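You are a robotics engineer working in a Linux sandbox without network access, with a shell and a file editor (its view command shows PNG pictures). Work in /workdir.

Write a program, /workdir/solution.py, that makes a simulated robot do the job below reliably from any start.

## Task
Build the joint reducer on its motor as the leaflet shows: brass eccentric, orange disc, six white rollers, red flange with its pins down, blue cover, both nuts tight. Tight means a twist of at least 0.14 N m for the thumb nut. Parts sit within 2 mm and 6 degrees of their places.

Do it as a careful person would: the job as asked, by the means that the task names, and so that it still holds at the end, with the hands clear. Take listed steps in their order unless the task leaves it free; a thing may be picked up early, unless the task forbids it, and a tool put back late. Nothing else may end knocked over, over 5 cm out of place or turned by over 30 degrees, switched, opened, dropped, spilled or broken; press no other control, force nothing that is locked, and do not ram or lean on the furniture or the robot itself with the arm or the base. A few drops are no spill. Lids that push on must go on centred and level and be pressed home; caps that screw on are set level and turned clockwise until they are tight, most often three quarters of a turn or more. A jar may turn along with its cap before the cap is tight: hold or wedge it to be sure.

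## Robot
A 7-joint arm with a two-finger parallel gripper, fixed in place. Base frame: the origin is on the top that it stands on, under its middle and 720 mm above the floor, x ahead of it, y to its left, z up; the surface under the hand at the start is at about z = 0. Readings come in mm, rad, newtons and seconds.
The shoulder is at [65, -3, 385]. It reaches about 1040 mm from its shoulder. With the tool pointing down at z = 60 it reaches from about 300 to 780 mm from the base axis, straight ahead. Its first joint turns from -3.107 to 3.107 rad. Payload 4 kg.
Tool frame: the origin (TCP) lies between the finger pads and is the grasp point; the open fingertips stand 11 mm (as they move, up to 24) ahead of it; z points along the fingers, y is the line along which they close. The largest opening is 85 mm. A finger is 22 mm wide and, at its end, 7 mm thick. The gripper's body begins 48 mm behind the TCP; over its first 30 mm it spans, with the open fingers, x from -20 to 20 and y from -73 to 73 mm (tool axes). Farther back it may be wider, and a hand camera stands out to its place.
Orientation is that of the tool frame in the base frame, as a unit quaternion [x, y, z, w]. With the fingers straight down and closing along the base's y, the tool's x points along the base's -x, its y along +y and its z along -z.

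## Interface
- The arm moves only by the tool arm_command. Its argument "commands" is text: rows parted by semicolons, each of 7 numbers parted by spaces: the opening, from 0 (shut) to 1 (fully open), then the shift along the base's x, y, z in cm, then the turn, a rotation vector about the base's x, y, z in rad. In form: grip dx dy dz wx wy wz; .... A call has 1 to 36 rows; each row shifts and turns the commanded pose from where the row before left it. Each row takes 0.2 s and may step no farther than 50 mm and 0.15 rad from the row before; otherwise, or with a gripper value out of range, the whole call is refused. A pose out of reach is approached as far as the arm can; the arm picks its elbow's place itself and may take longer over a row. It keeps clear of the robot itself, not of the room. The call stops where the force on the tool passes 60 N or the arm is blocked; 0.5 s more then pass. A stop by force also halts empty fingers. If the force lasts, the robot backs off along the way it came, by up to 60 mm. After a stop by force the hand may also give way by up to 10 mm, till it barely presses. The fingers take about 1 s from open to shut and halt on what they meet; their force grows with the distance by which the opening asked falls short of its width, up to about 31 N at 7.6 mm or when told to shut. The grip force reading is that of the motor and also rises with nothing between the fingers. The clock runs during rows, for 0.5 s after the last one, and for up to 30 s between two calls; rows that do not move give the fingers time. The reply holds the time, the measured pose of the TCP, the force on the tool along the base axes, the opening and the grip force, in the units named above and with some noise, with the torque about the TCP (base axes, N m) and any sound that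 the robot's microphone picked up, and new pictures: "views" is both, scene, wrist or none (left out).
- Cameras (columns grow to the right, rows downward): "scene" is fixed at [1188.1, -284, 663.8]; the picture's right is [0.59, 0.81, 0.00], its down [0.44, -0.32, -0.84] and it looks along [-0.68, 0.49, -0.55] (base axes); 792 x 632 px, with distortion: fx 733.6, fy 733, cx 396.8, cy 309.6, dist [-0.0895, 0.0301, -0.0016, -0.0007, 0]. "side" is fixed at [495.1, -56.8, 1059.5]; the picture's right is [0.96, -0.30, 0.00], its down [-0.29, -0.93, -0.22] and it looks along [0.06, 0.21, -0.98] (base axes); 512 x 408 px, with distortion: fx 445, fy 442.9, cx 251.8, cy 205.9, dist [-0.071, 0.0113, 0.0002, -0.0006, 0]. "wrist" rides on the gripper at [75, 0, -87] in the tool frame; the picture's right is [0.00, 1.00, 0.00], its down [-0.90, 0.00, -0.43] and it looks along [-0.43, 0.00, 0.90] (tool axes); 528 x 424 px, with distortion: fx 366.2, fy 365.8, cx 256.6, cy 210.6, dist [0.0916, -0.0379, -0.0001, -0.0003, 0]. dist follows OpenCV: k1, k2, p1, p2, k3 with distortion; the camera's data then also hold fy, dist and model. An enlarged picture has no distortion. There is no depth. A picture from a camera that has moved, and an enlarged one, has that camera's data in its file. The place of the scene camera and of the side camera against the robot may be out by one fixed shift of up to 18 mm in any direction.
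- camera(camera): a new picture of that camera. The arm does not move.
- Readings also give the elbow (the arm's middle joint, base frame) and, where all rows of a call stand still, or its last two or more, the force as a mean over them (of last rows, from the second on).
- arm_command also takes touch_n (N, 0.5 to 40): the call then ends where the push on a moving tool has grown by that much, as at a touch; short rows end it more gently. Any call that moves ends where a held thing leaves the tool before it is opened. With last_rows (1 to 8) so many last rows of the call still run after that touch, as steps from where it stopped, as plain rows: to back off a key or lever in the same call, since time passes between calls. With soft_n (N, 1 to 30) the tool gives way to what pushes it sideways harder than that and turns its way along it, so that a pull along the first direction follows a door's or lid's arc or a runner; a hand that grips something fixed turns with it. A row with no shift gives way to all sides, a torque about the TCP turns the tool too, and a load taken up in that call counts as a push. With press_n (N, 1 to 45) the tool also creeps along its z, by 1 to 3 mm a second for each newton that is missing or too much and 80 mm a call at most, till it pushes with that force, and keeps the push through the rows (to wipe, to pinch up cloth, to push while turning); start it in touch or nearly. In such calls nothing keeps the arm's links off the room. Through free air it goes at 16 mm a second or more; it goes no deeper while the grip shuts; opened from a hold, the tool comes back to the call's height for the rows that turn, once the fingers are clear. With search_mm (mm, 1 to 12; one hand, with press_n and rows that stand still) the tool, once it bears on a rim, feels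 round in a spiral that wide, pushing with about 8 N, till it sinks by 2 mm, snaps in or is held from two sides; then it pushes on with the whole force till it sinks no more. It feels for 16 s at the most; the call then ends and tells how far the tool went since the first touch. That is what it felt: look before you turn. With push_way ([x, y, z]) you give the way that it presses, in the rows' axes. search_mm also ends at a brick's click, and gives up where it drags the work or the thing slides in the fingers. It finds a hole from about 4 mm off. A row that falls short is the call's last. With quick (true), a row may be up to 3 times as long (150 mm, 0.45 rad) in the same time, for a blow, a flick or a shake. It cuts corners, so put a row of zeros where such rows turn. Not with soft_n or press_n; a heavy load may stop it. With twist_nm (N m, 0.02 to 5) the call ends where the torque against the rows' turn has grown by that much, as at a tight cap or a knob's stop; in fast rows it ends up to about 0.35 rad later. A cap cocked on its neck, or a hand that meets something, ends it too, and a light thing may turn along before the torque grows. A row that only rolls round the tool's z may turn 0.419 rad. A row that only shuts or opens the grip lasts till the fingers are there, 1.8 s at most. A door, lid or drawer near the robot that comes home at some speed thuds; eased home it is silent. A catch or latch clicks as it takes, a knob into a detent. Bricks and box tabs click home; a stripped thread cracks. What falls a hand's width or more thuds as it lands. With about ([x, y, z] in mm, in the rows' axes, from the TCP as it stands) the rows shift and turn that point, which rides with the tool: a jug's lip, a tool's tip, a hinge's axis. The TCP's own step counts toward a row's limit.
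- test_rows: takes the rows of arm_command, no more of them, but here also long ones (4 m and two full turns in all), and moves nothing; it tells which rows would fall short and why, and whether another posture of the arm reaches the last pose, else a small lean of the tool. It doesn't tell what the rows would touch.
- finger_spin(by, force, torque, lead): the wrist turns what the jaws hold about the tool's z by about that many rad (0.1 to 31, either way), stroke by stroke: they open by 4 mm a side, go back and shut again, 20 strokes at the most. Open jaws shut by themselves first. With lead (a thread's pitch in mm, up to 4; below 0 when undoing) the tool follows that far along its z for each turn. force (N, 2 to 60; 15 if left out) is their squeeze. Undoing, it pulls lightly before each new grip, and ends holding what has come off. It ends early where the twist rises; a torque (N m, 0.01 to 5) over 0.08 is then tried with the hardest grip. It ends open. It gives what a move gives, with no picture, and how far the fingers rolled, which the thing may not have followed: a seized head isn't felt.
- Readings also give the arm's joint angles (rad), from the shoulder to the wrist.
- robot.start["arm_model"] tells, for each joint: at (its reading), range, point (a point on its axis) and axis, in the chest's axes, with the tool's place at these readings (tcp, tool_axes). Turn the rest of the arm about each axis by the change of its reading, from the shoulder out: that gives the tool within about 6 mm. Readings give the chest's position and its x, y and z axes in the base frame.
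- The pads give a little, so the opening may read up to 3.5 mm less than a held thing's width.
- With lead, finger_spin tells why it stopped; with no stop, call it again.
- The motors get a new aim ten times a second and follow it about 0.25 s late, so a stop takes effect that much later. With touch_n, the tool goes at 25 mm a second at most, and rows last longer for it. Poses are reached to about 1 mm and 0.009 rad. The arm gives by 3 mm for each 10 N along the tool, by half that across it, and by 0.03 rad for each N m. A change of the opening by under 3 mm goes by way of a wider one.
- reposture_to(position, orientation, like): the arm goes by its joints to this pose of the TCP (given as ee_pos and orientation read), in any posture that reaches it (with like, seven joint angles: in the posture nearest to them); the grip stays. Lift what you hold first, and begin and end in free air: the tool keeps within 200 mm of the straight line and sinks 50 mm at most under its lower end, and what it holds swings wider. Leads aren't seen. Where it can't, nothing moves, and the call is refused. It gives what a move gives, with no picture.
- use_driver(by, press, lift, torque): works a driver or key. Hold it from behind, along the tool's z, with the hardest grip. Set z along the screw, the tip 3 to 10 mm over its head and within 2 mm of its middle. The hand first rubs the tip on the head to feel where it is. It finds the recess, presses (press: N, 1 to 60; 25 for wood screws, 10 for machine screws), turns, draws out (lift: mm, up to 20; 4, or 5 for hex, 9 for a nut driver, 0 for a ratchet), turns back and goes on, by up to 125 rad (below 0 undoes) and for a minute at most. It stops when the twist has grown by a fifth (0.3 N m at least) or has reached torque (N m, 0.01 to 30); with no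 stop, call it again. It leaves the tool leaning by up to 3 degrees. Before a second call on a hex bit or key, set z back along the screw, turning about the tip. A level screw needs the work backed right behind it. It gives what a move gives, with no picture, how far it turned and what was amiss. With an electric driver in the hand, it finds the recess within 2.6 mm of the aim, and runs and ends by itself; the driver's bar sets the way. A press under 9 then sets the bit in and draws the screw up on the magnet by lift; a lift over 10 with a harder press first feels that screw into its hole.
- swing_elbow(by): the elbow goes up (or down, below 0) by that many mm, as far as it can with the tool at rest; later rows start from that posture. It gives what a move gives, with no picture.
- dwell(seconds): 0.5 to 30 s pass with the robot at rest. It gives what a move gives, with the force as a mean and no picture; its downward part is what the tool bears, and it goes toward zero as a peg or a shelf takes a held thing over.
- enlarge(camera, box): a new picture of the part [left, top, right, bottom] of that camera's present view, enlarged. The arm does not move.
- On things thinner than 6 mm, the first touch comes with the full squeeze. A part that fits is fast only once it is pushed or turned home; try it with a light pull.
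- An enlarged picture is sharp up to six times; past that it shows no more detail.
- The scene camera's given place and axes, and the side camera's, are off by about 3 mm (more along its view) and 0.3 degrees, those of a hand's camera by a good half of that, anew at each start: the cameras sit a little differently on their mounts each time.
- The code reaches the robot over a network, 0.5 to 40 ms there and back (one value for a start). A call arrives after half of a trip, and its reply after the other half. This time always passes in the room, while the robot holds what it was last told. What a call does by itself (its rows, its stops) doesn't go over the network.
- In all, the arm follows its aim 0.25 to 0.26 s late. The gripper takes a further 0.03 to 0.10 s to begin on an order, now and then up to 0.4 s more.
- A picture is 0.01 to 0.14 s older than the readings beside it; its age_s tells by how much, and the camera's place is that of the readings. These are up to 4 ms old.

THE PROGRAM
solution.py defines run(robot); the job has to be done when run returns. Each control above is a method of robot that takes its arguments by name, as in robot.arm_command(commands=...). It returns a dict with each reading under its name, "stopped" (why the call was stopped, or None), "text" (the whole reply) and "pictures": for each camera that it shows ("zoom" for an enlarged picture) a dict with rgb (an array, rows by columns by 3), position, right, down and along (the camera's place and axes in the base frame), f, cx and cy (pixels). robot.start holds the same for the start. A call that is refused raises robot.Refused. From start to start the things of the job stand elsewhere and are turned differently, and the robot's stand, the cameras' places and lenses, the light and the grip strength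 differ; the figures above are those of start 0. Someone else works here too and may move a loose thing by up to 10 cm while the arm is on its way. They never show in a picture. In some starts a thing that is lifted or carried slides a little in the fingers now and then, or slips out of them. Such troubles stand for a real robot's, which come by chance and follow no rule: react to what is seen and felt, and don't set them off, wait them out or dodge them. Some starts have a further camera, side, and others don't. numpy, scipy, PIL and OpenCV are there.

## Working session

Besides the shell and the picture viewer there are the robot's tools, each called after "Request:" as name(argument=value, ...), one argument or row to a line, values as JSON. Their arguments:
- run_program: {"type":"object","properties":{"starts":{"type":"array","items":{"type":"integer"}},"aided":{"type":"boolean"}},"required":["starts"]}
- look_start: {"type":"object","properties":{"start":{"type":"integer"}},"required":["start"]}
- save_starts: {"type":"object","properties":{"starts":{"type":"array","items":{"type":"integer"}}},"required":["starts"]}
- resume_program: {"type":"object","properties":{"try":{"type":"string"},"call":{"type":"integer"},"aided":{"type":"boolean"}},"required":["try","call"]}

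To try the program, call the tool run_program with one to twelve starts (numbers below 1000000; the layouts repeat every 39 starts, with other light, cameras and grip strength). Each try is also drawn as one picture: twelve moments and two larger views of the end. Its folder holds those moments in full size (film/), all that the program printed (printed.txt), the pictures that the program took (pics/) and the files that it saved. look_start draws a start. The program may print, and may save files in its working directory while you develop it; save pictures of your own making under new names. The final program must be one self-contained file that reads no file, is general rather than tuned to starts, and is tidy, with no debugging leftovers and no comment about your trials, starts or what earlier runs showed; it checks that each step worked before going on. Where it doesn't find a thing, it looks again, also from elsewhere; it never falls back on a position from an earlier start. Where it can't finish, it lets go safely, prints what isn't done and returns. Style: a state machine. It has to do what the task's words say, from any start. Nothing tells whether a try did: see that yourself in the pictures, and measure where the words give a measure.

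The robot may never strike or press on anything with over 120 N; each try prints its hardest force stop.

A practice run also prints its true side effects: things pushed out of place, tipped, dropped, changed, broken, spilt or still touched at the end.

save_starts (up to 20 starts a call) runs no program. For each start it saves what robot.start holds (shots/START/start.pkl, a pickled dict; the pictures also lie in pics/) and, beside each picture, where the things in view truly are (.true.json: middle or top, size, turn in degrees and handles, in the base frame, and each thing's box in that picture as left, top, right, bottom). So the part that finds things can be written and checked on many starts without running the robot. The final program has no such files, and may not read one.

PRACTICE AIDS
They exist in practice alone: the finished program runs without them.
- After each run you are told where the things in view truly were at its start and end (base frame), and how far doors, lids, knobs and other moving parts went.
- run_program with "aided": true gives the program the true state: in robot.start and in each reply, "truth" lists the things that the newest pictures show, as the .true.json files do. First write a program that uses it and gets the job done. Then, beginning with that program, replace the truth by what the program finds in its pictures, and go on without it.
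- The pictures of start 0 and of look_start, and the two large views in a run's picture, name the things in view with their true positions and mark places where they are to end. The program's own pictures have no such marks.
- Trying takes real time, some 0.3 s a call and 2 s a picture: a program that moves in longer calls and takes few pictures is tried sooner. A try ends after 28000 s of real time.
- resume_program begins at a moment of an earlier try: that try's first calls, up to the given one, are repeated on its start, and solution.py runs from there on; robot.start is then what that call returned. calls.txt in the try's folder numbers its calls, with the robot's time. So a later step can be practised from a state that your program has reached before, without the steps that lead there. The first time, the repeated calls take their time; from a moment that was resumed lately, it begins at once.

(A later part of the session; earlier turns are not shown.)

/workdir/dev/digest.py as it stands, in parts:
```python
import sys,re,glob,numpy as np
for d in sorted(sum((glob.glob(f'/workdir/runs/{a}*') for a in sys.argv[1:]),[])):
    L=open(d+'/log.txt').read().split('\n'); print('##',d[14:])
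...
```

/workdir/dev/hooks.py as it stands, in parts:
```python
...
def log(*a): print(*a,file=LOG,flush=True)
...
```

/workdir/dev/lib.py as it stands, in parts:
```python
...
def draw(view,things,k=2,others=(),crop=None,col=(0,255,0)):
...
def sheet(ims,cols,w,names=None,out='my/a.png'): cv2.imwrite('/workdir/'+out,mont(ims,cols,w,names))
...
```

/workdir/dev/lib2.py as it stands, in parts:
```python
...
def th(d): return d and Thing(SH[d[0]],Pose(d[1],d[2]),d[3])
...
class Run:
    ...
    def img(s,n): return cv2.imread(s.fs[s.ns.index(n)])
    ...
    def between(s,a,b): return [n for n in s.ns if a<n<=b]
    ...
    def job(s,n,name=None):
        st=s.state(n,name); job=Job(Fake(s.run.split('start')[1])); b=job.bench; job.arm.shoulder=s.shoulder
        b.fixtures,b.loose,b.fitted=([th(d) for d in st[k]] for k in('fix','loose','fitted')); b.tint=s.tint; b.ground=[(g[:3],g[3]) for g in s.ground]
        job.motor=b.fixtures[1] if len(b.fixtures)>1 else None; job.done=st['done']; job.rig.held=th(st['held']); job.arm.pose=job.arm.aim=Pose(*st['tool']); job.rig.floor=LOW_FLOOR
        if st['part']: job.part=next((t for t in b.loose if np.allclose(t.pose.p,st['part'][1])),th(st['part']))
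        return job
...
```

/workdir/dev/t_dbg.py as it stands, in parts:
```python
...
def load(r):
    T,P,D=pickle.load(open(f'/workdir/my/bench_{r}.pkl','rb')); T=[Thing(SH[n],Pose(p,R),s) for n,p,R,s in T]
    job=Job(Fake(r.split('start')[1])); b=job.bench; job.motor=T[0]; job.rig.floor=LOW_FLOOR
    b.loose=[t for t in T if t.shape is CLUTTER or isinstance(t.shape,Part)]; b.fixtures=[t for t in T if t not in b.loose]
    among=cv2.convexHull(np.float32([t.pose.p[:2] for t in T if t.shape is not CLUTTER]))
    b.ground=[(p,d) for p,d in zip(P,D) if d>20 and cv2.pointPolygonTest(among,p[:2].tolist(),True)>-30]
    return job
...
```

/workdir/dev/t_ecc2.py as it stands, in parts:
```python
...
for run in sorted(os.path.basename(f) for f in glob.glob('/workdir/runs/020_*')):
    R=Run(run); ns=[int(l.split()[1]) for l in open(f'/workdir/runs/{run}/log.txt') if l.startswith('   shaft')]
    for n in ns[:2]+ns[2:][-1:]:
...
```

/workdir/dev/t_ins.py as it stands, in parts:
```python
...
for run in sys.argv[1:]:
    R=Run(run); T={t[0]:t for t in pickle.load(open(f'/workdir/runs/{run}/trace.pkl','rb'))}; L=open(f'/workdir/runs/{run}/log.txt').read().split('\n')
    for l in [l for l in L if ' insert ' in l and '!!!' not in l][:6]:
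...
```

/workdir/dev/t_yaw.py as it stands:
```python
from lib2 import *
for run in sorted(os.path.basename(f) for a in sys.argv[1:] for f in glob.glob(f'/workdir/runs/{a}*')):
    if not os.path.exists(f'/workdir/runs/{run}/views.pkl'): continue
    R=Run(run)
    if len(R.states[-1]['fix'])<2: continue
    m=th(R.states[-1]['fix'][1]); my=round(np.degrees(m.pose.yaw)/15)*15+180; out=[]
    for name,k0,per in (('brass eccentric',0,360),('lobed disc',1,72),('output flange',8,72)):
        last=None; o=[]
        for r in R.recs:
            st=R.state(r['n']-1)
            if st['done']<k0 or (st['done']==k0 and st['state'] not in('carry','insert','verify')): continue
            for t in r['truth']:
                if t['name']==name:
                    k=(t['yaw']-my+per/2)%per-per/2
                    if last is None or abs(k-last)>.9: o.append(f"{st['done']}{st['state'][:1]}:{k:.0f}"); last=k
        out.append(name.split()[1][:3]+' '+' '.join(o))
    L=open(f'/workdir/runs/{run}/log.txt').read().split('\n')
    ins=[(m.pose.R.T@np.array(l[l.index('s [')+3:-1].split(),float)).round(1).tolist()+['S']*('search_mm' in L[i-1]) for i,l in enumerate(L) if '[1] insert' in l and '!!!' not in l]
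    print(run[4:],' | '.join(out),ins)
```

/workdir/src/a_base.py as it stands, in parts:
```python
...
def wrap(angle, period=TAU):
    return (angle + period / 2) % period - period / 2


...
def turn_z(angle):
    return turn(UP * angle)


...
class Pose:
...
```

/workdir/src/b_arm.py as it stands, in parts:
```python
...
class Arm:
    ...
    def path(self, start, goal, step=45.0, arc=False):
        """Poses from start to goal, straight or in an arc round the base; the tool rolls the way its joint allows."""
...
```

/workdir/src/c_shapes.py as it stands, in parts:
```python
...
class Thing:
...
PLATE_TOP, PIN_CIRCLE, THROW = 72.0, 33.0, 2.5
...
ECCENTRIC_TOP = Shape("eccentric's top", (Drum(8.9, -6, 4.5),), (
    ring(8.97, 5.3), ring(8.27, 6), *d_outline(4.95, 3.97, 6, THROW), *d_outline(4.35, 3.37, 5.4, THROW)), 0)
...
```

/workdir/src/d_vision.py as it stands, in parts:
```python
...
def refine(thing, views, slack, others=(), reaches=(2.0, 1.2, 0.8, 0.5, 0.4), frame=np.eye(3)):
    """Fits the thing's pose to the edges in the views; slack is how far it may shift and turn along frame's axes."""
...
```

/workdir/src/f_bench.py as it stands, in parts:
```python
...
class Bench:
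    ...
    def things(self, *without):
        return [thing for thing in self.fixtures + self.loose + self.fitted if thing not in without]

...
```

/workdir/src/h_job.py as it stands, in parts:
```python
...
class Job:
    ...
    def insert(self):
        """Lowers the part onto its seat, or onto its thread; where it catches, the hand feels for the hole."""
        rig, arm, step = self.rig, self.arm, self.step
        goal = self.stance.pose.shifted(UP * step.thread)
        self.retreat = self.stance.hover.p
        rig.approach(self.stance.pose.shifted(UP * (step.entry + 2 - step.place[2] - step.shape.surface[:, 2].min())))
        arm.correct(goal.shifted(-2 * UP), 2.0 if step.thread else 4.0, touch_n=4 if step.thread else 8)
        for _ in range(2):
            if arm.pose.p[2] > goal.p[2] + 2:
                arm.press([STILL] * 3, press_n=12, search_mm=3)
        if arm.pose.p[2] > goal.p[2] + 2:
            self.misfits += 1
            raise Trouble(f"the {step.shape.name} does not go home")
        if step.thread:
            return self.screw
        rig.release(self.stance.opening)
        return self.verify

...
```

Request:
run_program(
  starts=[251,257,264,265,267,271,272,262],
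  aided=true,
)

```text
start 251: the program ran to its end; ended at 1472 s after 776 calls; force stops 0; side effects: none; picture: runs/022_start251/film.png
truly, at the start (base frame, mm): brass eccentric middle [883.0, 400.0, 6.0], turned 65.0 degrees; lobed disc middle [699.0, 338.0, 22.0], turned 21.0 degrees; ring roller middle [519.0, 335.0, 10.0], turned 139.0 degrees; ring roller middle [443.0, 354.0, 7.0], turned 0.0 degrees; ring roller middle [376.0, 401.0, 10.0], turned -120.0 degrees; ring roller middle [491.0, 75.0, 10.0], turned 109.0 degrees; ring roller middle [500.0, 185.0, 10.0], turned -156.0 degrees; ring roller middle [642.0, 162.0, 10.0], turned 126.0 degrees; output flange middle [817.0, 358.0, 20.0], turned -156.0 degrees; reducer cover middle [739.0, 106.0, 9.0], turned 30.0 degrees; thumb nut middle [399.0, 122.0, 13.0], turned 9.0 degrees; thumb nut middle [564.0, 103.0, 13.0], turned -6.0 degrees; peg holder middle [410.0, 265.0, 8.0], turned 0.0 degrees
truly, at the end (base frame, mm): brass eccentric middle [578.0, 255.0, 78.0], turned -3.0 degrees; lobed disc middle [576.0, 255.0, 77.0], turned 1.0 degrees; ring roller middle [542.0, 255.0, 82.0], turned -55.0 degrees; ring roller middle [559.0, 284.0, 82.0], turned 87.0 degrees; ring roller middle [591.0, 284.0, 82.0], turned -133.0 degrees; ring roller middle [608.0, 255.0, 82.0], turned 6.0 degrees; ring roller middle [558.0, 226.0, 82.0], turned 99.0 degrees; ring roller middle [592.0, 227.0, 82.0], turned 81.0 degrees; output flange middle [575.0, 255.0, 95.0], turned 0.0 degrees; reducer cover middle [575.0, 255.0, 101.0], turned 1.0 degrees; thumb nut middle [608.0, 255.0, 111.0], turned -40.0 degrees; thumb nut middle [542.0, 255.0, 111.0], turned -41.0 degrees;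 disc holder middle [704.0, 307.0, 11.0], turned 6.0 degrees; reducer leaflet middle [619.0, 538.0, 133.0], turned 4.0 degrees; peg holder middle [410.0, 265.0, 8.0], turned 0.0 degrees
The reducer is built.
calls 776 cpu 174 0:pick:ped out of the fingers 0:carry:ped out of the fingers 6:carry:ped out of the fingers 6:verify:ler is not on its seat 8:pick:ped out of the fingers

start 257: the program ran to its end; ended at 1093 s after 488 calls; force stops 0; side effects: none; picture: runs/022_start257/film.png
truly, at the start (base frame, mm): brass eccentric middle [790.0, 302.0, 6.0], turned 151.0 degrees; lobed disc middle [699.0, 323.0, 22.0], turned 12.0 degrees; ring roller middle [612.0, 297.0, 10.0], turned 79.0 degrees; ring roller middle [413.0, 371.0, 10.0], turned 27.0 degrees; ring roller middle [487.0, 396.0, 10.0], turned 166.0 degrees; ring roller middle [524.0, 396.0, 10.0], turned -57.0 degrees; ring roller middle [293.0, 375.0, 10.0], turned 85.0 degrees; ring roller middle [516.0, 327.0, 7.0], turned 7.0 degrees; output flange middle [727.0, 403.0, 20.0], turned -91.0 degrees; reducer cover middle [645.0, 115.0, 9.0], turned 136.0 degrees; thumb nut middle [324.0, 446.0, 13.0], turned 118.0 degrees; thumb nut middle [333.0, 148.0, 13.0], turned -163.0 degrees
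truly, at the end (base frame, mm): brass eccentric middle [527.0, 255.0, 78.0], turned 2.0 degrees; lobed disc middle [526.0, 255.0, 77.0], turned 0.0 degrees; ring roller middle [492.0, 255.0, 82.0], turned -27.0 degrees; ring roller middle [558.0, 255.0, 82.0], turned 58.0 degrees; ring roller middle [542.0, 227.0, 82.0], turned 107.0 degrees; ring roller middle [509.0, 227.0, 82.0], turned -163.0 degrees; ring roller middle [542.0, 284.0, 82.0], turned -19.0 degrees; ring roller middle [509.0, 284.0, 82.0], turned 33.0 degrees; output flange middle [525.0, 255.0, 95.0], turned 142.0 degrees; reducer cover middle [525.0, 255.0, 101.0], turned 120.0 degrees; thumb nut middle [558.0, 255.0, 111.0], turned 67.0 degrees; thumb nut middle [492.0, 255.0, 111.0], turned 142.0 degrees; disc holder middle [699.0, 292.0, 11.0], turned -3.0 degrees; peg holder middle [360.0, 265.0, 8.0], turned 0.0 degrees; reducer leaflet middle [591.0, 560.0, 133.0], turned -1.0 degrees
The reducer is built.
calls 488 cpu 151

start 264: the program ran to its end; ended at 1340 s after 621 calls; force stops 0; side effects: none; picture: runs/022_start264/film.png
truly, at the start (base frame, mm): brass eccentric middle [376.0, 757.0, 6.0], turned -30.0 degrees; lobed disc middle [350.0, 652.0, 22.0], turned 63.0 degrees; ring roller middle [28.0, 390.0, 10.0], turned -83.0 degrees; ring roller middle [161.0, 415.0, 7.0], turned 148.0 degrees; ring roller middle [-4.0, 432.0, 10.0], turned -106.0 degrees; ring roller middle [156.0, 224.0, 7.0], turned 147.0 degrees; ring roller middle [173.0, 439.0, 10.0], turned 47.0 degrees; ring roller middle [224.0, 656.0, 10.0], turned -53.0 degrees; output flange middle [300.0, 453.0, 20.0], turned -53.0 degrees; reducer cover middle [318.0, 835.0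, 9.0], turned 167.0 degrees; thumb nut middle [-17.0, 362.0, 13.0], turned 58.0 degrees; thumb nut middle [121.0, 548.0, 13.0], turned -69.0 degrees; peg holder middle [158.0, 319.0, 8.0], turned 58.0 degrees; power connector middle [4.0, 272.0, 11.0], turned 40.0 degrees; disc holder middle [374.0, 633.0, 11.0], turned 48.0 degrees
truly, at the end (base frame, mm): brass eccentric middle [228.0, 518.0, 78.0], turned 44.0 degrees; lobed disc middle [227.0, 517.0, 77.0], turned 45.0 degrees; ring roller middle [259.0, 508.0, 82.0], turned -113.0 degrees; ring roller middle [195.0, 525.0, 82.0], turned -29.0 degrees; ring roller middle [250.0, 540.0, 82.0], turned 119.0 degrees; ring roller middle [218.0, 548.0, 82.0], turned 177.0 degrees; ring roller middle [203.0, 493.0, 82.0], turned 152.0 degrees; ring roller middle [235.0, 484.0, 82.0], turned -113.0 degrees; output flange middle [227.0, 516.0, 95.0], turned -171.0 degrees; reducer cover middle [226.0, 517.0, 101.0], turned 105.0 degrees; thumb nut middle [250.0, 540.0, 111.0], turned 62.0 degrees; thumb nut middle [203.0, 493.0, 111.0], turned -74.0 degrees; disc holder middle [374.0, 632.0, 11.0], turned 48.0 degrees; reducer leaflet middle [-14.0, 690.0, 133.0], turned 40.0 degrees; peg holder middle [158.0, 319.0, 8.0], turned 58.0 degrees
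The reducer is built.
calls 621 cpu 216 6:set_down:ped out of the fingers 7:inspect:ler where one was seen

start 265: the program ran to its end; ended at 1125 s after 525 calls; force stops 0; side effects: none; picture: runs/022_start265/film.png
truly, at the start (base frame, mm): brass eccentric middle [897.0, 214.0, 6.0], turned 28.0 degrees; lobed disc middle [741.0, 266.0, 22.0], turned 38.0 degrees; ring roller middle [325.0, 253.0, 10.0], turned -16.0 degrees; ring roller middle [448.0, 364.0, 10.0], turned -95.0 degrees; ring roller middle [642.0, 246.0, 7.0], turned -112.0 degrees; ring roller middle [577.0, 342.0, 10.0], turned -96.0 degrees; ring roller middle [304.0, 138.0, 10.0], turned 171.0 degrees; ring roller middle [575.0, 430.0, 10.0], turned 93.0 degrees; output flange middle [514.0, 176.0, 20.0], turned -91.0 degrees; reducer cover middle [545.0, 76.0, 9.0], turned 129.0 degrees; thumb nut middle [650.0, 405.0, 13.0], turned -148.0 degrees; thumb nut middle [389.0, 424.0, 13.0], turned 99.0 degrees; peg holder middle [410.0, 265.0, 8.0], turned 0.0 degrees; reducer leaflet middle [603.0, 577.0, 133.0], turned 0.0 degrees; disc holder middle [755.0, 238.0, 11.0], turned 23.0 degrees; power connector middle [245.0, 240.0, 11.0], turned -5.0 degrees
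truly, at the end (base frame, mm): brass eccentric middle [578.0, 255.0, 78.0], turned 3.0 degrees; lobed disc middle [576.0, 255.0, 77.0], turned 0.0 degrees; ring roller middle [608.0, 255.0, 82.0], turned -31.0 degrees; ring roller middle [559.0, 226.0, 82.0], turned 146.0 degrees; ring roller middle [559.0, 284.0, 82.0], turned 15.0 degrees; ring roller middle [542.0, 255.0, 82.0], turned 152.0 degrees; ring roller middle [591.0, 284.0, 82.0], turned -131.0 degrees; ring roller middle [591.0, 226.0, 82.0], turned 17.0 degrees; output flange middle [575.0, 255.0, 95.0], turned -146.0 degrees; reducer cover middle [575.0, 255.0, 101.0], turned 121.0 degrees; thumb nut middle [608.0, 255.0, 111.0], turned 173.0 degrees; thumb nut middle [542.0, 255.0, 111.0], turned 56.0 degrees; disc holder middle [755.0, 238.0, 11.0], turned 23.0 degrees; peg holder middle [410.0, 265.0, 8.0], turned 0.0 degrees; reducer leaflet middle [603.0, 577.0, 133.0], turned 0.0 degrees
The reducer is built.
calls 525 cpu 151

start 267: the program ran to its end; ended at 1382 s after 699 calls; force stops 0; side effects: none; picture: runs/022_start267/film.png
truly, at the start (base frame, mm): brass eccentric middle [296.0, 537.0, 9.0], turned -70.0 degrees; lobed disc middle [277.0, 656.0, 22.0], turned 53.0 degrees; ring roller middle [-21.0, 478.0, 10.0], turned 58.0 degrees; ring roller middle [32.0, 405.0, 19.0], turned 73.0 degrees; ring roller middle [32.0, 227.0, 10.0], turned -60.0 degrees; ring roller middle [167.0, 316.0, 10.0], turned -1.0 degrees; ring roller middle [17.0, 345.0, 10.0], turned 92.0 degrees; ring roller middle [227.0, 752.0, 10.0], turned 159.0 degrees; output flange middle [465.0, 609.0, 20.0], turned -98.0 degrees; reducer cover middle [391.0, 707.0, 9.0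], turned -99.0 degrees; thumb nut middle [291.0, 443.0, 13.0], turned 155.0 degrees; thumb nut middle [253.0, 356.0, 13.0], turned 15.0 degrees
truly, at the end (base frame, mm): brass eccentric middle [228.0, 518.0, 78.0], turned 42.0 degrees; lobed disc middle [229.0, 516.0, 77.0], turned 117.0 degrees; ring roller middle [235.0, 484.0, 82.0], turned -2.0 degrees; ring roller middle [203.0, 493.0, 82.0], turned 179.0 degrees; ring roller middle [194.0, 524.0, 82.0], turned 76.0 degrees; ring roller middle [218.0, 548.0, 82.0], turned 45.0 degrees; ring roller middle [250.0, 540.0, 82.0], turned 93.0 degrees; ring roller middle [258.0, 508.0, 82.0], turned 24.0 degrees; output flange middle [226.0, 517.0, 95.0], turned -172.0 degrees; reducer cover middle [227.0, 517.0, 101.0], turned 165.0 degrees; thumb nut middle [203.0, 493.0, 111.0], turned 89.0 degrees; thumb nut middle [250.0, 540.0, 111.0], turned 33.0 degrees; disc holder middle [298.0, 632.0, 11.0], turned 38.0 degrees; peg holder middle [103.0, 407.0, 8.0], turned 45.0 degrees; reducer leaflet middle [-33.0, 657.0, 133.0], turned 44.0 degrees
The reducer is built.
calls 699 cpu 173 2:pick:did not get the roller 2:inspect:ler where one was seen

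start 271: the program ran to its end; ended at 1259 s after 606 calls; force stops 0; side effects: none; picture: runs/022_start271/film.png
truly, at the start (base frame, mm): brass eccentric middle [790.0, 389.0, 6.0], turned 66.0 degrees; lobed disc middle [690.0, 247.0, 22.0], turned 11.0 degrees; ring roller middle [314.0, 303.0, 10.0], turned 158.0 degrees; ring roller middle [495.0, 174.0, 10.0], turned 39.0 degrees; ring roller middle [399.0, 149.0, 10.0], turned -31.0 degrees; ring roller middle [359.0, 175.0, 7.0], turned -178.0 degrees; ring roller middle [364.0, 25.0, 10.0], turned 121.0 degrees; ring roller middle [520.0, 101.0, 10.0], turned 101.0 degrees; output flange middle [546.0, 353.0, 20.0], turned 33.0 degrees; reducer cover middle [745.0, 57.0, 9.0], turned 74.0 degrees; thumb nut middle [720.0, 376.0, 13.0], turned -149.0 degrees; thumb nut middle [278.0, 193.0, 13.0], turned -103.0 degrees; plug-in relay middle [195.0, 310.0, 17.0], turned 6.0 degrees; power connector middle [245.0, 240.0, 11.0], turned -5.0 degrees; motor connector middle [190.0, 225.0, 11.0], turned 3.0 degrees; mainboard leaflet middle [45.0, 579.0, 133.0], turned 0.0 degrees
truly, at the end (base frame, mm): brass eccentric middle [578.0, 255.0, 78.0], turned 4.0 degrees; lobed disc middle [576.0, 256.0, 77.0], turned 0.0 degrees; ring roller middle [608.0, 255.0, 82.0], turned 54.0 degrees; ring roller middle [542.0, 255.0, 82.0], turned -84.0 degrees; ring roller middle [592.0, 227.0, 82.0], turned -106.0 degrees; ring roller middle [558.0, 284.0, 82.0], turned -24.0 degrees; ring roller middle [591.0, 284.0, 82.0], turned -12.0 degrees; ring roller middle [559.0, 227.0, 82.0], turned -3.0 degrees; output flange middle [575.0, 256.0, 95.0], turned -71.0 degrees; reducer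 cover middle [575.0, 255.0, 101.0], turned 61.0 degrees; thumb nut middle [542.0, 255.0, 111.0], turned 56.0 degrees; thumb nut middle [608.0, 255.0, 111.0], turned 129.0 degrees; disc holder middle [689.0, 216.0, 11.0], turned -4.0 degrees; reducer leaflet middle [560.0, 550.0, 133.0], turned 8.0 degrees; peg holder middle [410.0, 265.0, 8.0], turned 0.0 degrees
The reducer is built.
calls 606 cpu 151 11:set_down:ped out of the fingers

start 272: the program ran to its end; ended at 701 s after 453 calls; force stops 0; side effects: none; picture: runs/022_start272/film.png
truly, at the start (base frame, mm): brass eccentric middle [818.0, 369.0, 6.0], turned -151.0 degrees; lobed disc middle [699.0, 236.0, 22.0], turned 4.0 degrees; ring roller middle [566.0, 49.0, 10.0], turned -63.0 degrees; ring roller middle [417.0, 264.0, 19.0], turned -157.0 degrees; ring roller middle [479.0, 255.0, 10.0], turned -17.0 degrees; ring roller middle [497.0, 63.0, 10.0], turned -79.0 degrees; ring roller middle [392.0, 226.0, 19.0], turned -120.0 degrees; ring roller middle [529.0, 274.0, 7.0], turned 180.0 degrees; output flange middle [543.0, 313.0, 20.0], turned -74.0 degrees; reducer cover middle [773.0, 15.0, 9.0], turned -3.0 degrees; thumb nut middle [790.0, 257.0, 13.0], turned 85.0 degrees; thumb nut middle [461.0, 309.0, 13.0], turned 73.0 degrees; peg holder middle [388.0, 194.0, 8.0], turned 15.0 degrees; disc holder middle [695.0, 205.0, 11.0], turned -11.0 degrees; power connector middle [245.0, 190.0, 11.0], turned -5.0 degrees; reducer leaflet middle [550.0, 482.0, 133.0], turned 1.0 degrees
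truly, at the end (base frame, mm): brass eccentric middle [578.0, 205.0, 78.0], turned -1.0 degrees; lobed disc middle [576.0, 205.0, 77.0], turned 0.0 degrees; ring roller middle [559.0, 177.0, 82.0], turned -122.0 degrees; ring roller middle [608.0, 205.0, 82.0], turned -127.0 degrees; ring roller middle [542.0, 205.0, 82.0], turned -150.0 degrees; ring roller middle [591.0, 176.0, 82.0], turned -154.0 degrees; ring roller middle [591.0, 233.0, 82.0], turned -60.0 degrees; ring roller middle [558.0, 234.0, 82.0], turned 154.0 degrees; output flange middle [312.0, 377.0, 18.0], turned 119.0 degrees; reducer cover middle [773.0, 15.0, 9.0], turned -3.0 degrees; thumb nut middle [790.0, 257.0, 13.0], turned 85.0 degrees; thumb nut middle [461.0, 309.0, 13.0], turned 73.0 degrees; plug-in relay middle [195.0, 260.0, 17.0], turned 6.0 degrees; reducer leaflet middle [550.0, 482.0, 133.0], turned 1.0 degrees; mainboard leaflet middle [45.0, 529.0, 133.0], turned 0.0 degrees; power connector middle [245.0, 190.0, 11.0], turned -5.0 degrees
Not done: flange, cover, nut, nut
calls 453 cpu 172 0:carry:ped out of the fingers 8:carry:ped out of the fingers 8:plan:nnot get at the flange 8:plan:nnot get at the flange 8:plan:nnot get at the flange 8:plan:nnot get at the flange 8:plan:nnot get at the flange 8:plan:nnot get at the flange 8:plan:nnot get at the flange 8:plan:nnot get at the flange

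start 262: the program ran to its end; ended at 1364 s after 628 calls; force stops 0; side effects: none; picture: runs/022_start262/film.png
truly, at the start (base frame, mm): brass eccentric middle [278.0, 429.0, 6.0], turned -1.0 degrees; lobed disc middle [392.0, 625.0, 22.0], turned 69.0 degrees; ring roller middle [249.0, 300.0, 10.0], turned -157.0 degrees; ring roller middle [344.0, 477.0, 10.0], turned 25.0 degrees; ring roller middle [109.0, 299.0, 10.0], turned 95.0 degrees; ring roller middle [216.0, 669.0, 10.0], turned 170.0 degrees; ring roller middle [303.0, 391.0, 10.0], turned 81.0 degrees; ring roller middle [318.0, 673.0, 10.0], turned -85.0 degrees; output flange middle [539.0, 623.0, 20.0], turned -2.0 degrees; reducer cover middle [443.0, 793.0, 9.0], turned 111.0 degrees; thumb nut middle [202.0, 480.0, 13.0], turned 33.0 degrees; thumb nut middle [86.0, 340.0, 13.0], turned -93.0 degrees; peg holder middle [138.0, 442.0, 8.0], turned 45.0 degrees; power connector middle [39.0, 308.0, 11.0], turned 40.0 degrees
truly, at the end (base frame, mm): brass eccentric middle [263.0, 553.0, 78.0], turned 57.0 degrees; lobed disc middle [262.0, 552.0, 77.0], turned 45.0 degrees; ring roller middle [253.0, 584.0, 82.0], turned 128.0 degrees; ring roller middle [238.0, 528.0, 82.0], turned -52.0 degrees; ring roller middle [230.0, 560.0, 82.0], turned 140.0 degrees; ring roller middle [285.0, 575.0, 82.0], turned -129.0 degrees; ring roller middle [270.0, 520.0, 82.0], turned 20.0 degrees; ring roller middle [294.0, 543.0, 82.0], turned 98.0 degrees; output flange middle [262.0, 551.0, 95.0], turned -101.0 degrees; reducer cover middle [261.0, 552.0, 101.0], turned -75.0 degrees; thumb nut middle [238.0, 528.0, 111.0], turned -24.0 degrees; thumb nut middle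 [285.0, 575.0, 111.0], turned 6.0 degrees; disc holder middle [418.0, 608.0, 11.0], turned 54.0 degrees; reducer leaflet middle [33.0, 715.0, 133.0], turned 46.0 degrees; peg holder middle [138.0, 442.0, 8.0], turned 45.0 degrees
The reducer is built.
calls 628 cpu 222 2:inspect:ler where one was seen
```

```bash
cd /workdir; python3 dev/digest.py 022 | grep -v "UNTWIST.*[-2].[0-9]\]$" | sed 's/:it sank and bear//g' | cut -c1-300; cd dev; python3 t_yaw.py 022
```

```text
## 022_start251
   held 64 [-8.5  0.1 21.8] d [-0.9  0.   0.5] [ 1.5  4.  -1.5] s0.82 w17.7 err[0.1 1.4 0.1] truetilt 0 < 62-70 [0] set_down 1s 
   76-87 [0] pick 0s !!! Dropped: the part slipped out of the fingers
   stock + ecce[636  46   4]t0s86  -
   108-109 [0] carry 0s !!! Dropped: the part slipped out of the fingers
   stock + ecce[607 181   6]t0s78  -
   181 arm_command {'push_way': [0, 0, -1], 'press_n': 5} p [576.1 255.5 108.3] w 11.4 |
   192 arm_command {'push_way': [0, 0, -1], 'press_n': 5} p [575.9 255.8 108.3] w 11.4 |
   204 arm_command {'push_way': [0, 0, -1], 'press_n': 5} p [575.8 255.2 108.3] w 11.2 |
   215 arm_command {'push_way': [0, 0, -1], 'press_n': 5} p [575.9 255.8 108.2] w 11.2 |
   228 arm_command {'push_way': [0, 0, -1], 'press_n': 5} p [574.6 254.9 108.1] w 11.4 |
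   408-409 [6] carry 2s !!! Dropped: the part slipped out of the fingers
   409-410 [6] verify 1s !!! Trouble: the roller is not on its seat
   stock + roll[537 331   6]t90s68  -
   556 arm_command {'push_way': [0, 0, -1], 'press_n': 5} p [575.6 254.9 108.2] w 11.0 |
   570 arm_command {'push_way': [0, 0, -1], 'press_n': 5} p [575.4 255.  108.1] w 10.6 |
   582 arm_command {'push_way': [0, 0, -1], 'press_n': 5} p [575.4 254.4 108.1] w 10.9 |
   594 arm_command {'push_way': [0, 0, -1], 'press_n': 5} p [576.4 255.2 108.2] w 10.5 |
   606 arm_command {'push_way': [0, 0, -1], 'press_n': 5} p [575.5 255.4 108.1] w 10.8 |
   645-654 [8] pick 1s !!! Dropped: the part slipped out of the fingers
   stock + flan[595   7  17]t0s86  -
   ident e68 e83 e80 e61 d79 r71 r67 r70 r73 r68 r73 r74 r67 r70 r65 f75 f65 f61 c80 n61 n53 | held min 0.48 | ver 76 78 67 67 70 66 .02 65 61 63 73 51 59 | spin 15.0 15.7 6.51! 14.6 15.7 6.96! | srch 168 s-5.0/-5.2 s-5.8/-5.2 s-5.1/-5.2 s-4.5/-5.2 s-4.9/-4.2 389 543 s-3.3/-4.2 s-6.2/-4.2 s-3.7/-4.2
## 022_start257
   131 arm_command {'push_way': [0, 0, -1], 'press_n': 5} p [525.7 255.6 108. ] w 11.2 |
   stock +   - roll[541 299   8]t85s43
   ident e70 e80 d78 r75 r74 r74 r75 r73 r68 r74 f71 f72 c78 n60 n60 n63 | held min 0.48 | ver 79 73 71 73 71 68 68 65 63 72 58 61 | spin 14.8 15.7 6.94! 14.6 15.7 6.96! | srch 93 119 s2.9/1.8 s2.1/1.8 245 326 s2.2/1.8 p91/2.0 p71/1.9
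## 022_start262
   119 arm_command {'push_way': [0, 0, -1], 'press_n': 5} p [261.4 552.2 108.2] w 11.0 |
   123-130 [2] inspect 3s !!! Trouble: there is no roller where one was seen
   stock + roll[359 560   9]t0s78  -
   stock + roll[246 593   9]t65s53  -
   stock +   - roll[-48 313  10]t74s55
   ident e79 d83 r1 r70 r66 r70 r67 r77 r72 r73 r72 f67 f69 c81 c72 n71 n67 n61 n70 n57 n69 | held min 0.47 | ver 72 78 69 71 66 66 67 62 63 70 58 61 | spin 14.6 15.7 6.94! 14.4 15.7 7.4! | srch 104: s12.0/12.9 s-1.6/11.9 s-1.8/13.9 p106/-0.1 p47/1.2 419:
## 022_start264
   UNTWIST [234.9 394.3 352.9] [ 1.1  0.3 -0.1  1.6  0.   1.2  2. ]
   held 96 [-0.8  0.1 24.6] d [ 0.1 -0.   2.9] [-0.1 -0.3  1.3] s0.67 w17.5 err[-1.4 -0.9  0.3] truetilt 0 < 94-98 [0] carry 2s 
   stock +   - roll[202 555  10]t72s41
   357-358 [6] set_down 1s !!! Dropped: the part slipped out of the fingers
   410-415 [7] inspect 3s !!! Trouble: there is no roller where one was seen
   stock + roll[523 403   6]t88s67 clut[  2 270   0] clut[-28 222   0]  -
   stock + nut[-98 273  12]t95s45  -
   ident e70 e82 d80 r75 r69 r74 r73 r69 r77 r59 r66 r73 r65 r68 r70 r24 r73 r72 f58 c80 c79 n50 n58 | held min 0.46 | ver 75 74 62 70 69 65 63 66 62 71 55 61 | spin 14.8 12.5 10.0! 14.6 12.5 10.1! | srch 102 s-0.8/-0.8 180 s-1.4/-0.8 p56/0.9 585: 615
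## 022_start265
   161 arm_command {'push_way': [0, 0, -1], 'press_n': 5} p [576.1 255.5 108.3] w 10.9 |
   stock + roll[576 296  17]t72s48  -
   ident e68 e84 d80 d86 r69 r70 r72 r74 r75 r72 r64 r76 r70 f69 c79 n61 n54 | held min 0.42 | ver 72 76 67 72 70 67 65 63 63 73 57 60 | spin 14.8 15.5 6.96! 14.6 15.5 6.94! | srch 97 s3.4/3.2 s2.0/3.2 220 244 272 327 s1.9/3.2 p18/1.2 494
## 022_start267
   stock + nut[250 557  25]t117s48  -
   143 arm_command {'push_way': [0, 0, -1], 'press_n': 5} p [225.4 516.9 108. ] w 11.0 |
   154 arm_command {'push_way': [0, 0, -1], 'press_n': 5} p [227.4 516.8 108.1] w 11.1 |
   166 arm_command {'push_way': [0, 0, -1], 'press_n': 5} p [226.6 516.2 108.1] w 10.8 |
   176 arm_command {'push_way': [0, 0, -1], 'press_n': 5} p [226.6 516.7 108.2] w 11.2 |
   189 arm_command {'push_way': [0, 0, -1], 'press_n': 5} p [227.5 516.5 108.1] w 11.2 |
   200-209 [2] pick 0s !!! Trouble: the fingers did not get the roller
   210-215 [2] inspect 3s !!! Trouble: there is no roller where one was seen
   stock + roll[ 86 263   9]t0s75  -
   held 411 [-1.4  0.  28.1] d [-1.9  0.   0. ] [-0.2 -0.2 -0. ] s0.49 w13.6 err[-0.6  0.6  0.2] truetilt 0 < 401-412 [6] pick 0s 
   stock + clut[-113  176    0]  -
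   485 arm_command {'push_way': [0, 0, -1], 'press_n': 5} p [226.2 517.6 108.1] w 11.2 |
   496 arm_command {'push_way': [0, 0, -1], 'press_n': 5} p [226.9 517.  108.1] w 10.9 |
   506 arm_command {'push_way': [0, 0, -1], 'press_n': 5} p [226.1 516.6 108. ] w 10.8 |
   518 arm_command {'push_way': [0, 0, -1], 'press_n': 5} p [226.6 516.9 108.2] w 10.7 |
   528 arm_command {'push_way': [0, 0, -1], 'press_n': 5} p [226.2 517.  108.2] w 10.7 |
   ident e69 e81 d79 r71 r3 r68 r66 r67 r73 r69 r71 r68 r68 r74 r70 f71 f71 c79 c80 n58 n59 | held min 0.49 | ver 73 76 66 68 70 67 66 60 68 72 56 61 | spin 15.2 15.5 6.51! 15.0 15.7 6.51! | srch 129: s-4.3/-3.9 s-4.3/-3.9 s-5.0/-3.9 s-3.4/-3.9 s-4.4/-3.9 274 320 473 s-3.5/-3.9 s-3.1/-3.9 s-3.2/-2.9
## 022_start271
   UNTWIST [233.4 392.7 303.9] [ 1.1  0.4 -0.1  1.7  0.   1.   1.9]
   held 301 [-1.7  0.2 25.1] d [-1.8  0.2 -0.1] [-0.  -0.2 -0. ] s0.44 w13.7 err[ 1.3 -0.6 -0.2] truetilt 90 < 293-302 [7] pick 1s 
   344 arm_command {'push_way': [0, 0, -1], 'press_n': 5} p [575.2 254.9 108.4] w 11.7 |
   353 arm_command {'push_way': [0, 0, -1], 'press_n': 5} p [575.5 255.4 108.2] w 11.4 |
   363 arm_command {'push_way': [0, 0, -1], 'press_n': 5} p [575.4 255.1 108. ] w 11.5 |
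   373 arm_command {'push_way': [0, 0, -1], 'press_n': 5} p [575.4 255.7 108.2] w 10.2 |
   382 arm_command {'push_way': [0, 0, -1], 'press_n': 5} p [575.9 255.4 107.9] w 11.4 |
   stock + roll[ 23 282   9]t67s47 clut[ 85 221   0]  - roll[185 308  12]t57s56
   545-546 [11] set_down 0s !!! Dropped: the part slipped out of the fingers
   stock + nut[288 193   8]t70s64 roll[182 322  10]t65s63  -
   ident e68 e73 d80 r75 r74 r77 r76 r68 r72 r78 r74 f72 c81 n59 n58 n59 n63 n61 | held min 0.44 | ver 75 72 70 71 67 66 65 64 64 73 58 61 | spin 14.6 12.5 10.1! 14.4 12.5 10.2! | srch s1.8/1.9 s5.2/4.9 s3.7/3.9 s4.3/3.9 s4.4/3.9 s4.2/3.9 p69/0.5 523:
## 022_start272
   81-82 [0] carry 0s !!! Dropped: the part slipped out of the fingers
   stock + ecce[615 299   6]t0s81  -
   376-377 [8] carry 1s !!! Dropped: the part slipped out of the fingers
   stock + flan[313 378  17]t116s48 clut[246 191   0] clut[189 175   0]  -
   416-416 [8] plan 0s !!! Trouble: the fingers cannot get at the flange
   421-421 [8] plan 0s !!! Trouble: the fingers cannot get at the flange
   426-426 [8] plan 0s !!! Trouble: the fingers cannot get at the flange
   431-431 [8] plan 0s !!! Trouble: the fingers cannot get at the flange
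   436-436 [8] plan 0s !!! Trouble: the fingers cannot get at the flange
   441-441 [8] plan 0s !!! Trouble: the fingers cannot get at the flange
   446-446 [8] plan 0s !!! Trouble: the fingers cannot get at the flange
   452-452 [8] plan 0s !!! Trouble: the fingers cannot get at the flange
   ident e80 e82 e81 d80 r68 r70 r68 r71 r74 r73 r51 r71 f67 f47 f47 f38 f44 f48 f39 f17 f18 | held min 0.48 | ver 79 75 69 71 69 65 65 63 | spin  | srch s-1.0/-1.0 219 246 275 353 s-1.2/-1.0 p33/-1.3
start251 ecc 0c:1 1v:-5 2a:-4 8a:-3 | dis 1c:0 8v:1 | fla 8c:1 8v:0 [[-0.1, 1.3, -0.1, 'S']]
start257 ecc 0c:-1 1v:2 | dis 1c:0 | fla 8c:-1 8v:-2 [[-0.4, 0.1, 0.3, 'S']]
start262 ecc 0c:0 0v:1 1v:13 2a:12 4v:14 8v:12 | dis 1c:0 4v:1 6v:0 | fla 8c:-2 [[0.1, -0.6, -0.6, 'S']]
start264 ecc 0c:-1 0c:0 1v:-1 | dis 1c:0 | fla 8c:-1 8v:0 [[-0.0, 0.4, -1.8]]
start265 ecc 0c:0 0v:1 1v:3 | dis 1c:0 | fla 8c:-2 [[-0.0, 0.3, 0.3]]
start267 ecc 0c:-1 0v:0 1v:-4 8a:-3 | dis 1c:0 1v:1 8v:0 | fla 8c:-2 8v:-1 [[-0.1, -0.1, -0.7, 'S']]
start271 ecc 0c:1 1v:2 7v:5 8a:4 | dis 1c:0 | fla 8c:1 [[-0.0, -0.2, 0.8]]
start272 ecc 0c:0 1v:-1 | dis 1c:0 | fla  [[-0.4, 0.5, 0.6]]
```

```bash
cd /workdir/dev; export OMP_NUM_THREADS=1 OPENBLAS_NUM_THREADS=1; grep -n -A12 "376-377" ../runs/022_start272/log.txt | cut -c1-170; grep "shaft" ../runs/022_start262/log.txt; python3 - <<'E'
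from lib2 import *
R=Run('022_start272'); st=[s for s in R.states if s['state']=='plan' and s['n']==416][0]; p=th(st['part']); ns=R.between(411,416)[:2]
ims=[R.img(ns[0]),draw(R[ns[0]],[p],1),R.img(ns[1]),draw(R[ns[1]],[p],1)]
R=Run('022_start262'); ns=[int(l.split()[1]) for l in open(f'/workdir/runs/022_start262/log.txt') if l.startswith('   shaft')]
for n in ns:
    ims.append(R.img(n)[80:344,100:428]); job=R.job(n-1,'align'); m=job.motor; e=job.bench.fitted[0]; v=R[n]
    fits=[refine(Thing(ECCENTRIC_TOP,m.pose@Pose(np.zeros(3),turn_z(y))@Pose(np.array([-THROW,0,78]))),[v],(.7,.7,.5,0,0,.1),job.bench.things(e),reaches=(1.2,.8,.5,.4,.3)) for y in np.arange(-.36,.37,.09)]
    print(n,[(round(np.degrees(wrap(f.pose.yaw-m.pose.yaw))),round(f.score*100)) for f in fits])
sheet(ims,4,460)
E
```

```text
152:376-377 [8] carry 1s !!! Dropped: the part slipped out of the fingers
153-377-377 [8] recover 0s 
154-377-382 [8] search 1s 
155-382-382 [8] choose 0s flan[543 313  20]t0s67
156-   stock + flan[313 378  17]t116s48 clut[246 191   0] clut[189 175   0]  - 
157-382-411 [8] survey 14s moto[576 205   0]t0s100 leaf[552 386   0]t0s79 leaf[ 45 434   0]t0s82 peg [390 194   0]t0s78 disc[696 205   0]t0s73 ground7294
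158-411-411 [8] choose 0s flan[313 378  17]t116s48
159-   ident [415, 413] flan[314 378  18]t116s47 d [ 0.4 -0.   1. ] err[ 1.6  0.8 -0.2] truetilt 115
160-411-416 [8] inspect 4s 
161-416-416 [8] plan 0s !!! Trouble: the fingers cannot get at the flange
162-416-416 [8] recover 0s 
163-416-416 [8] choose 0s flan[314 378  18]t116s47
164-   ident [420, 418] flan[314 378  19]t116s47 d [-0.  -0.1  1.1] err[1.6 0.7 0.9] truetilt 115
   shaft 112 12.0 true 12.9
   shaft 123 -1.6 true 11.9
   shaft 362 -1.8 true 13.9
112 [(-16, 40), (-9, 40), (-5, 42), (-2, 43), (3, 41), (12, 68), (13, 67), (13, 67), (14, 66)]
123 [(-18, 40), (-7, 43), (-5, 43), (-2, 44), (-2, 68), (11, 67), (12, 67), (12, 67), (13, 67)]
362 [(-16, 36), (-8, 40), (-5, 41), (-5, 38), (-2, 69), (11, 67), (13, 67), (14, 67), (14, 67)]
```

View /workdir/my/a.png

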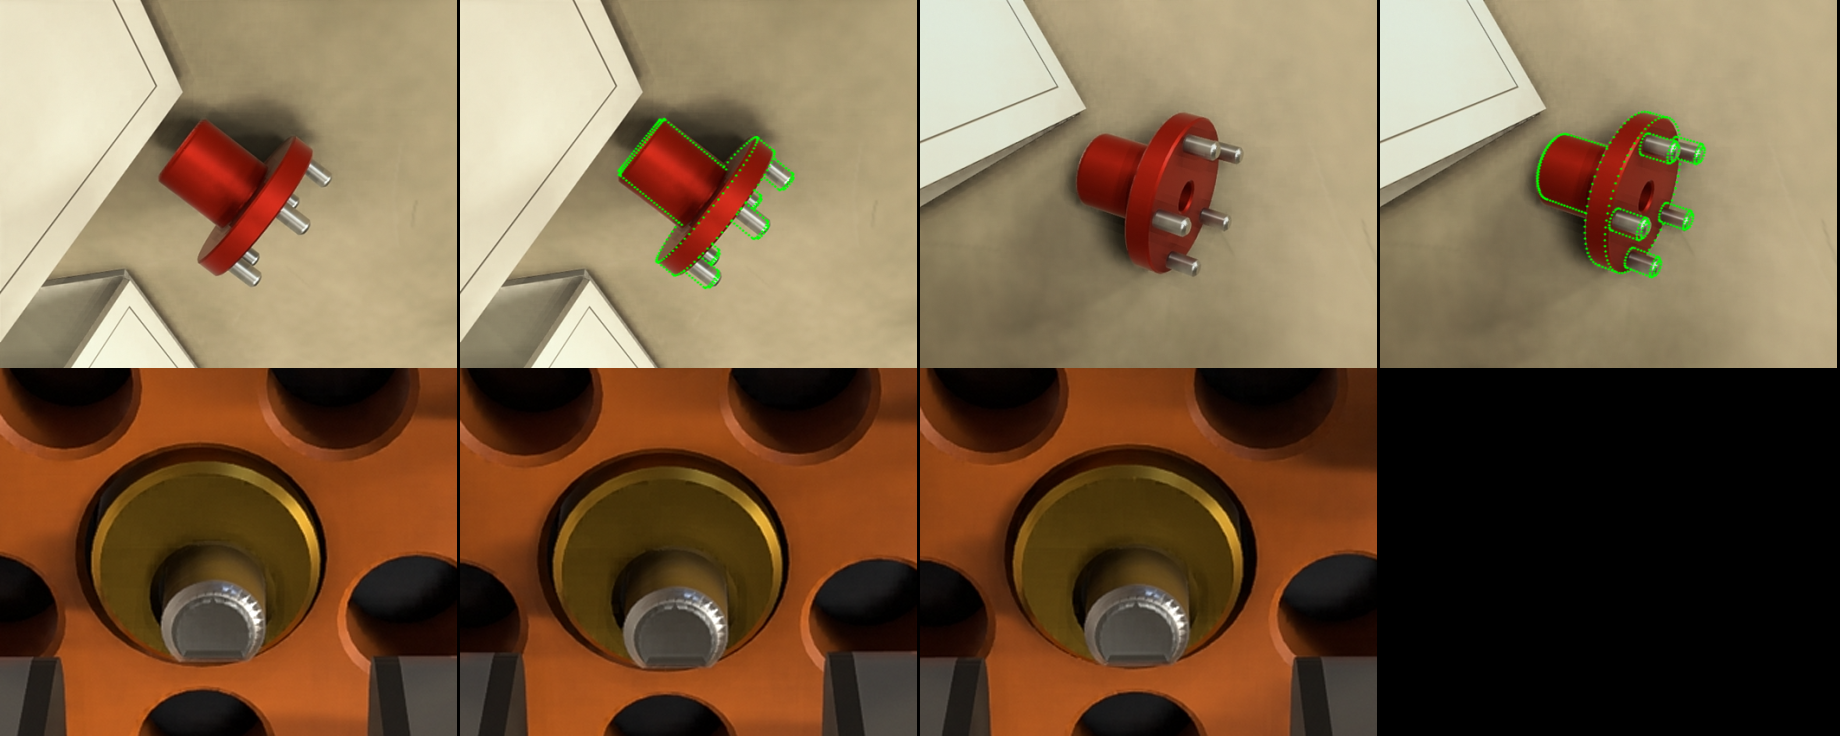

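```bash
cd /workdir/dev; export OMP_NUM_THREADS=1 OPENBLAS_NUM_THREADS=1; cat > t_ins2.py <<'E'
from lib2 import *
np.set_printoptions(precision=1,floatmode='fixed')
step=sys.argv[1]
for run in sorted(os.path.basename(f) for a in sys.argv[2:] for f in glob.glob(f'/workdir/runs/{a}*')):
    R=Run(run); T={t[0]:t for t in pickle.load(open(f'/workdir/runs/{run}/trace.pkl','rb'))}; L=open(f'/workdir/runs/{run}/log.txt').read().split('\n'); m=th(R.states[-1]['fix'][1])
    for l in [l for l in L if f'[{step}] insert ' in l and '!!!' not in l]:
        a,b=map(int,l.split()[0].split('-')); end=np.array(l[l.index('s [')+3:-1].split(),float)
        S=[int(x.split()[0]) for x in L if 'search_mm' in x]
        goal=np.array(T[b][1])-end
        print(run[9:],' '.join((('S' if n in S else '')+str(m.pose.R.T@(np.array(T[n][1])-goal))).replace('[ ','[').replace('  ',' ').replace('[ ','[') for n in range(a+1,b) if n in T))
E
python3 t_ins2.py 1 020 022; grep -h -B1 "search_mm" ../runs/022_start2{51,62}/log.txt | grep -v search_mm | cut -c1-200 | head -4; grep -h "search_mm" ../runs/022_start2{51,62}/log.txt | cut -c1-260 | head -3
```

```text
240 [-0.5 -2.3 26.6] [0.7 -1.7 13.3] [-0.7 -1.3 13.2] [-0.3 -0.3 14.2] [-0.7 -0.0 1.2]
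241 [-1.1 0.2 28.3] [-0.7 0.6 14.3] [-0.7 0.5 14.1] [0.4 0.1 13.8] [-0.3 -0.2 0.9]
244 [-0.4 -0.7 28.8] [-1.5 -0.7 13.9] [-0.7 -0.4 14.3] [-0.7 -0.3 14.0] [0.4 -0.3 14.1] [-0.5 -0.2 0.4]
250 [0.2 -0.1 27.3] [1.3 0.3 13.7] [0.5 0.6 13.9] [0.7 0.6 13.7] [-0.3 -0.8 13.8] [-0.0 -0.7 10.7] S[0.4 -0.1 -0.4]
252 [-2.2 0.8 27.9] [-0.8 0.9 13.3] [-0.6 0.5 13.9] [-0.6 0.5 13.8] [0.3 -0.0 14.0] [0.3 -0.1 0.6]
254 [0.9 0.2 27.4] [0.2 0.2 13.9] [-0.4 -0.1 0.7]
258 [0.8 -0.8 26.2] [0.9 -0.2 15.5] [1.1 -0.2 14.3] [1.0 -0.3 14.3] [-0.0 0.4 14.4] [-0.7 0.3 0.2]
259 [1.3 0.7 28.0] [0.1 0.8 12.9] [0.6 0.5 13.7] [0.2 0.7 13.6] [-0.2 -0.5 14.5] [-0.3 0.1 11.2] S[0.1 0.6 0.2]
251 [0.3 0.1 29.5] [-0.9 1.6 14.5] [-0.3 0.8 14.6] [-1.2 0.0 14.2] [-0.6 -0.2 14.3] [-0.8 0.0 10.9] S[-0.2 1.3 0.1]
257 [-0.1 -1.4 29.8] [-0.6 -0.5 14.4] [-0.8 -0.7 14.9] [0.1 0.3 14.6] [-0.4 0.1 11.5] S[-0.4 0.1 0.4]
262 [1.3 1.0 25.9] [0.4 1.0 12.7] [0.8 0.8 12.8] [0.7 0.6 13.7] [-0.0 -0.3 14.5] [-0.4 -0.4 10.9] S[-0.3 -0.7 -0.4] [-0.3 -0.7 -0.4]
264 [-0.4 -1.1 27.8] [-0.6 -1.5 13.8] [-0.6 -1.4 14.0] [0.4 -0.4 14.0] [-0.4 0.6 14.0] [-0.1 -0.1 0.5]
265 [1.1 2.9 28.9] [-0.0 0.7 13.7] [-0.1 0.8 14.3] [-0.3 -0.8 14.1] [-0.3 -0.7 14.1] [-0.0 0.3 0.3]
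267 [1.1 -1.6 28.7] [-1.0 -1.1 14.2] [-1.0 -1.1 14.2] [-1.0 -1.1 14.2] [-1.1 0.8 14.1] [-0.6 0.2 11.2] S[0.1 -0.2 -0.6] [0.0 -0.1 -0.6]
271 [0.2 -1.3 24.8] [0.5 -1.1 12.0] [0.1 0.1 12.8] [0.0 0.3 12.6] [-0.5 1.0 14.1] [-0.3 -0.3 1.0]
272 [1.6 1.7 27.1] [0.9 0.0 12.7] [-0.6 0.5 13.9] [0.2 -0.3 13.7] [-0.3 0.4 0.7]
      167 arm_command {'touch_n': 8} p [576.6 255.7 105.7] w 54.4 |  stopped in row 4: the force on the tool changed by as much as was asked; the commanded pose now lies on the row's line, as far alon
--
      388 arm_command {'touch_n': 8} p [608.8 255.3 133.7] w 13.8 |  stopped in row 7: the force on the tool changed by as much as was asked; the commanded pose now lies on the row's line, as far alon
--
      168 arm_command {'push_way': [0, 0, -1], 'press_n': 12, 'search_mm': 3} p [576.  254.4  94.9] w 54.4 |  stopped in row 3: it sank and bears again, or is held from two sides; the commanded pose is now the measured one
      389 arm_command {'push_way': [0, 0, -1], 'press_n': 12, 'search_mm': 3} p [607.8 254.4 109.2] w 13.8 |  stopped in row 3: it sank and bears again, or is held from two sides; the commanded pose is now the measured one
      543 arm_command {'push_way': [0, 0, -1], 'press_n': 12, 'search_mm': 3} p [559.1 283.6 108. ] w 14.1 |  stopped in row 3: it sank and bears again, or is held from two sides; the commanded pose is now the measured one
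```

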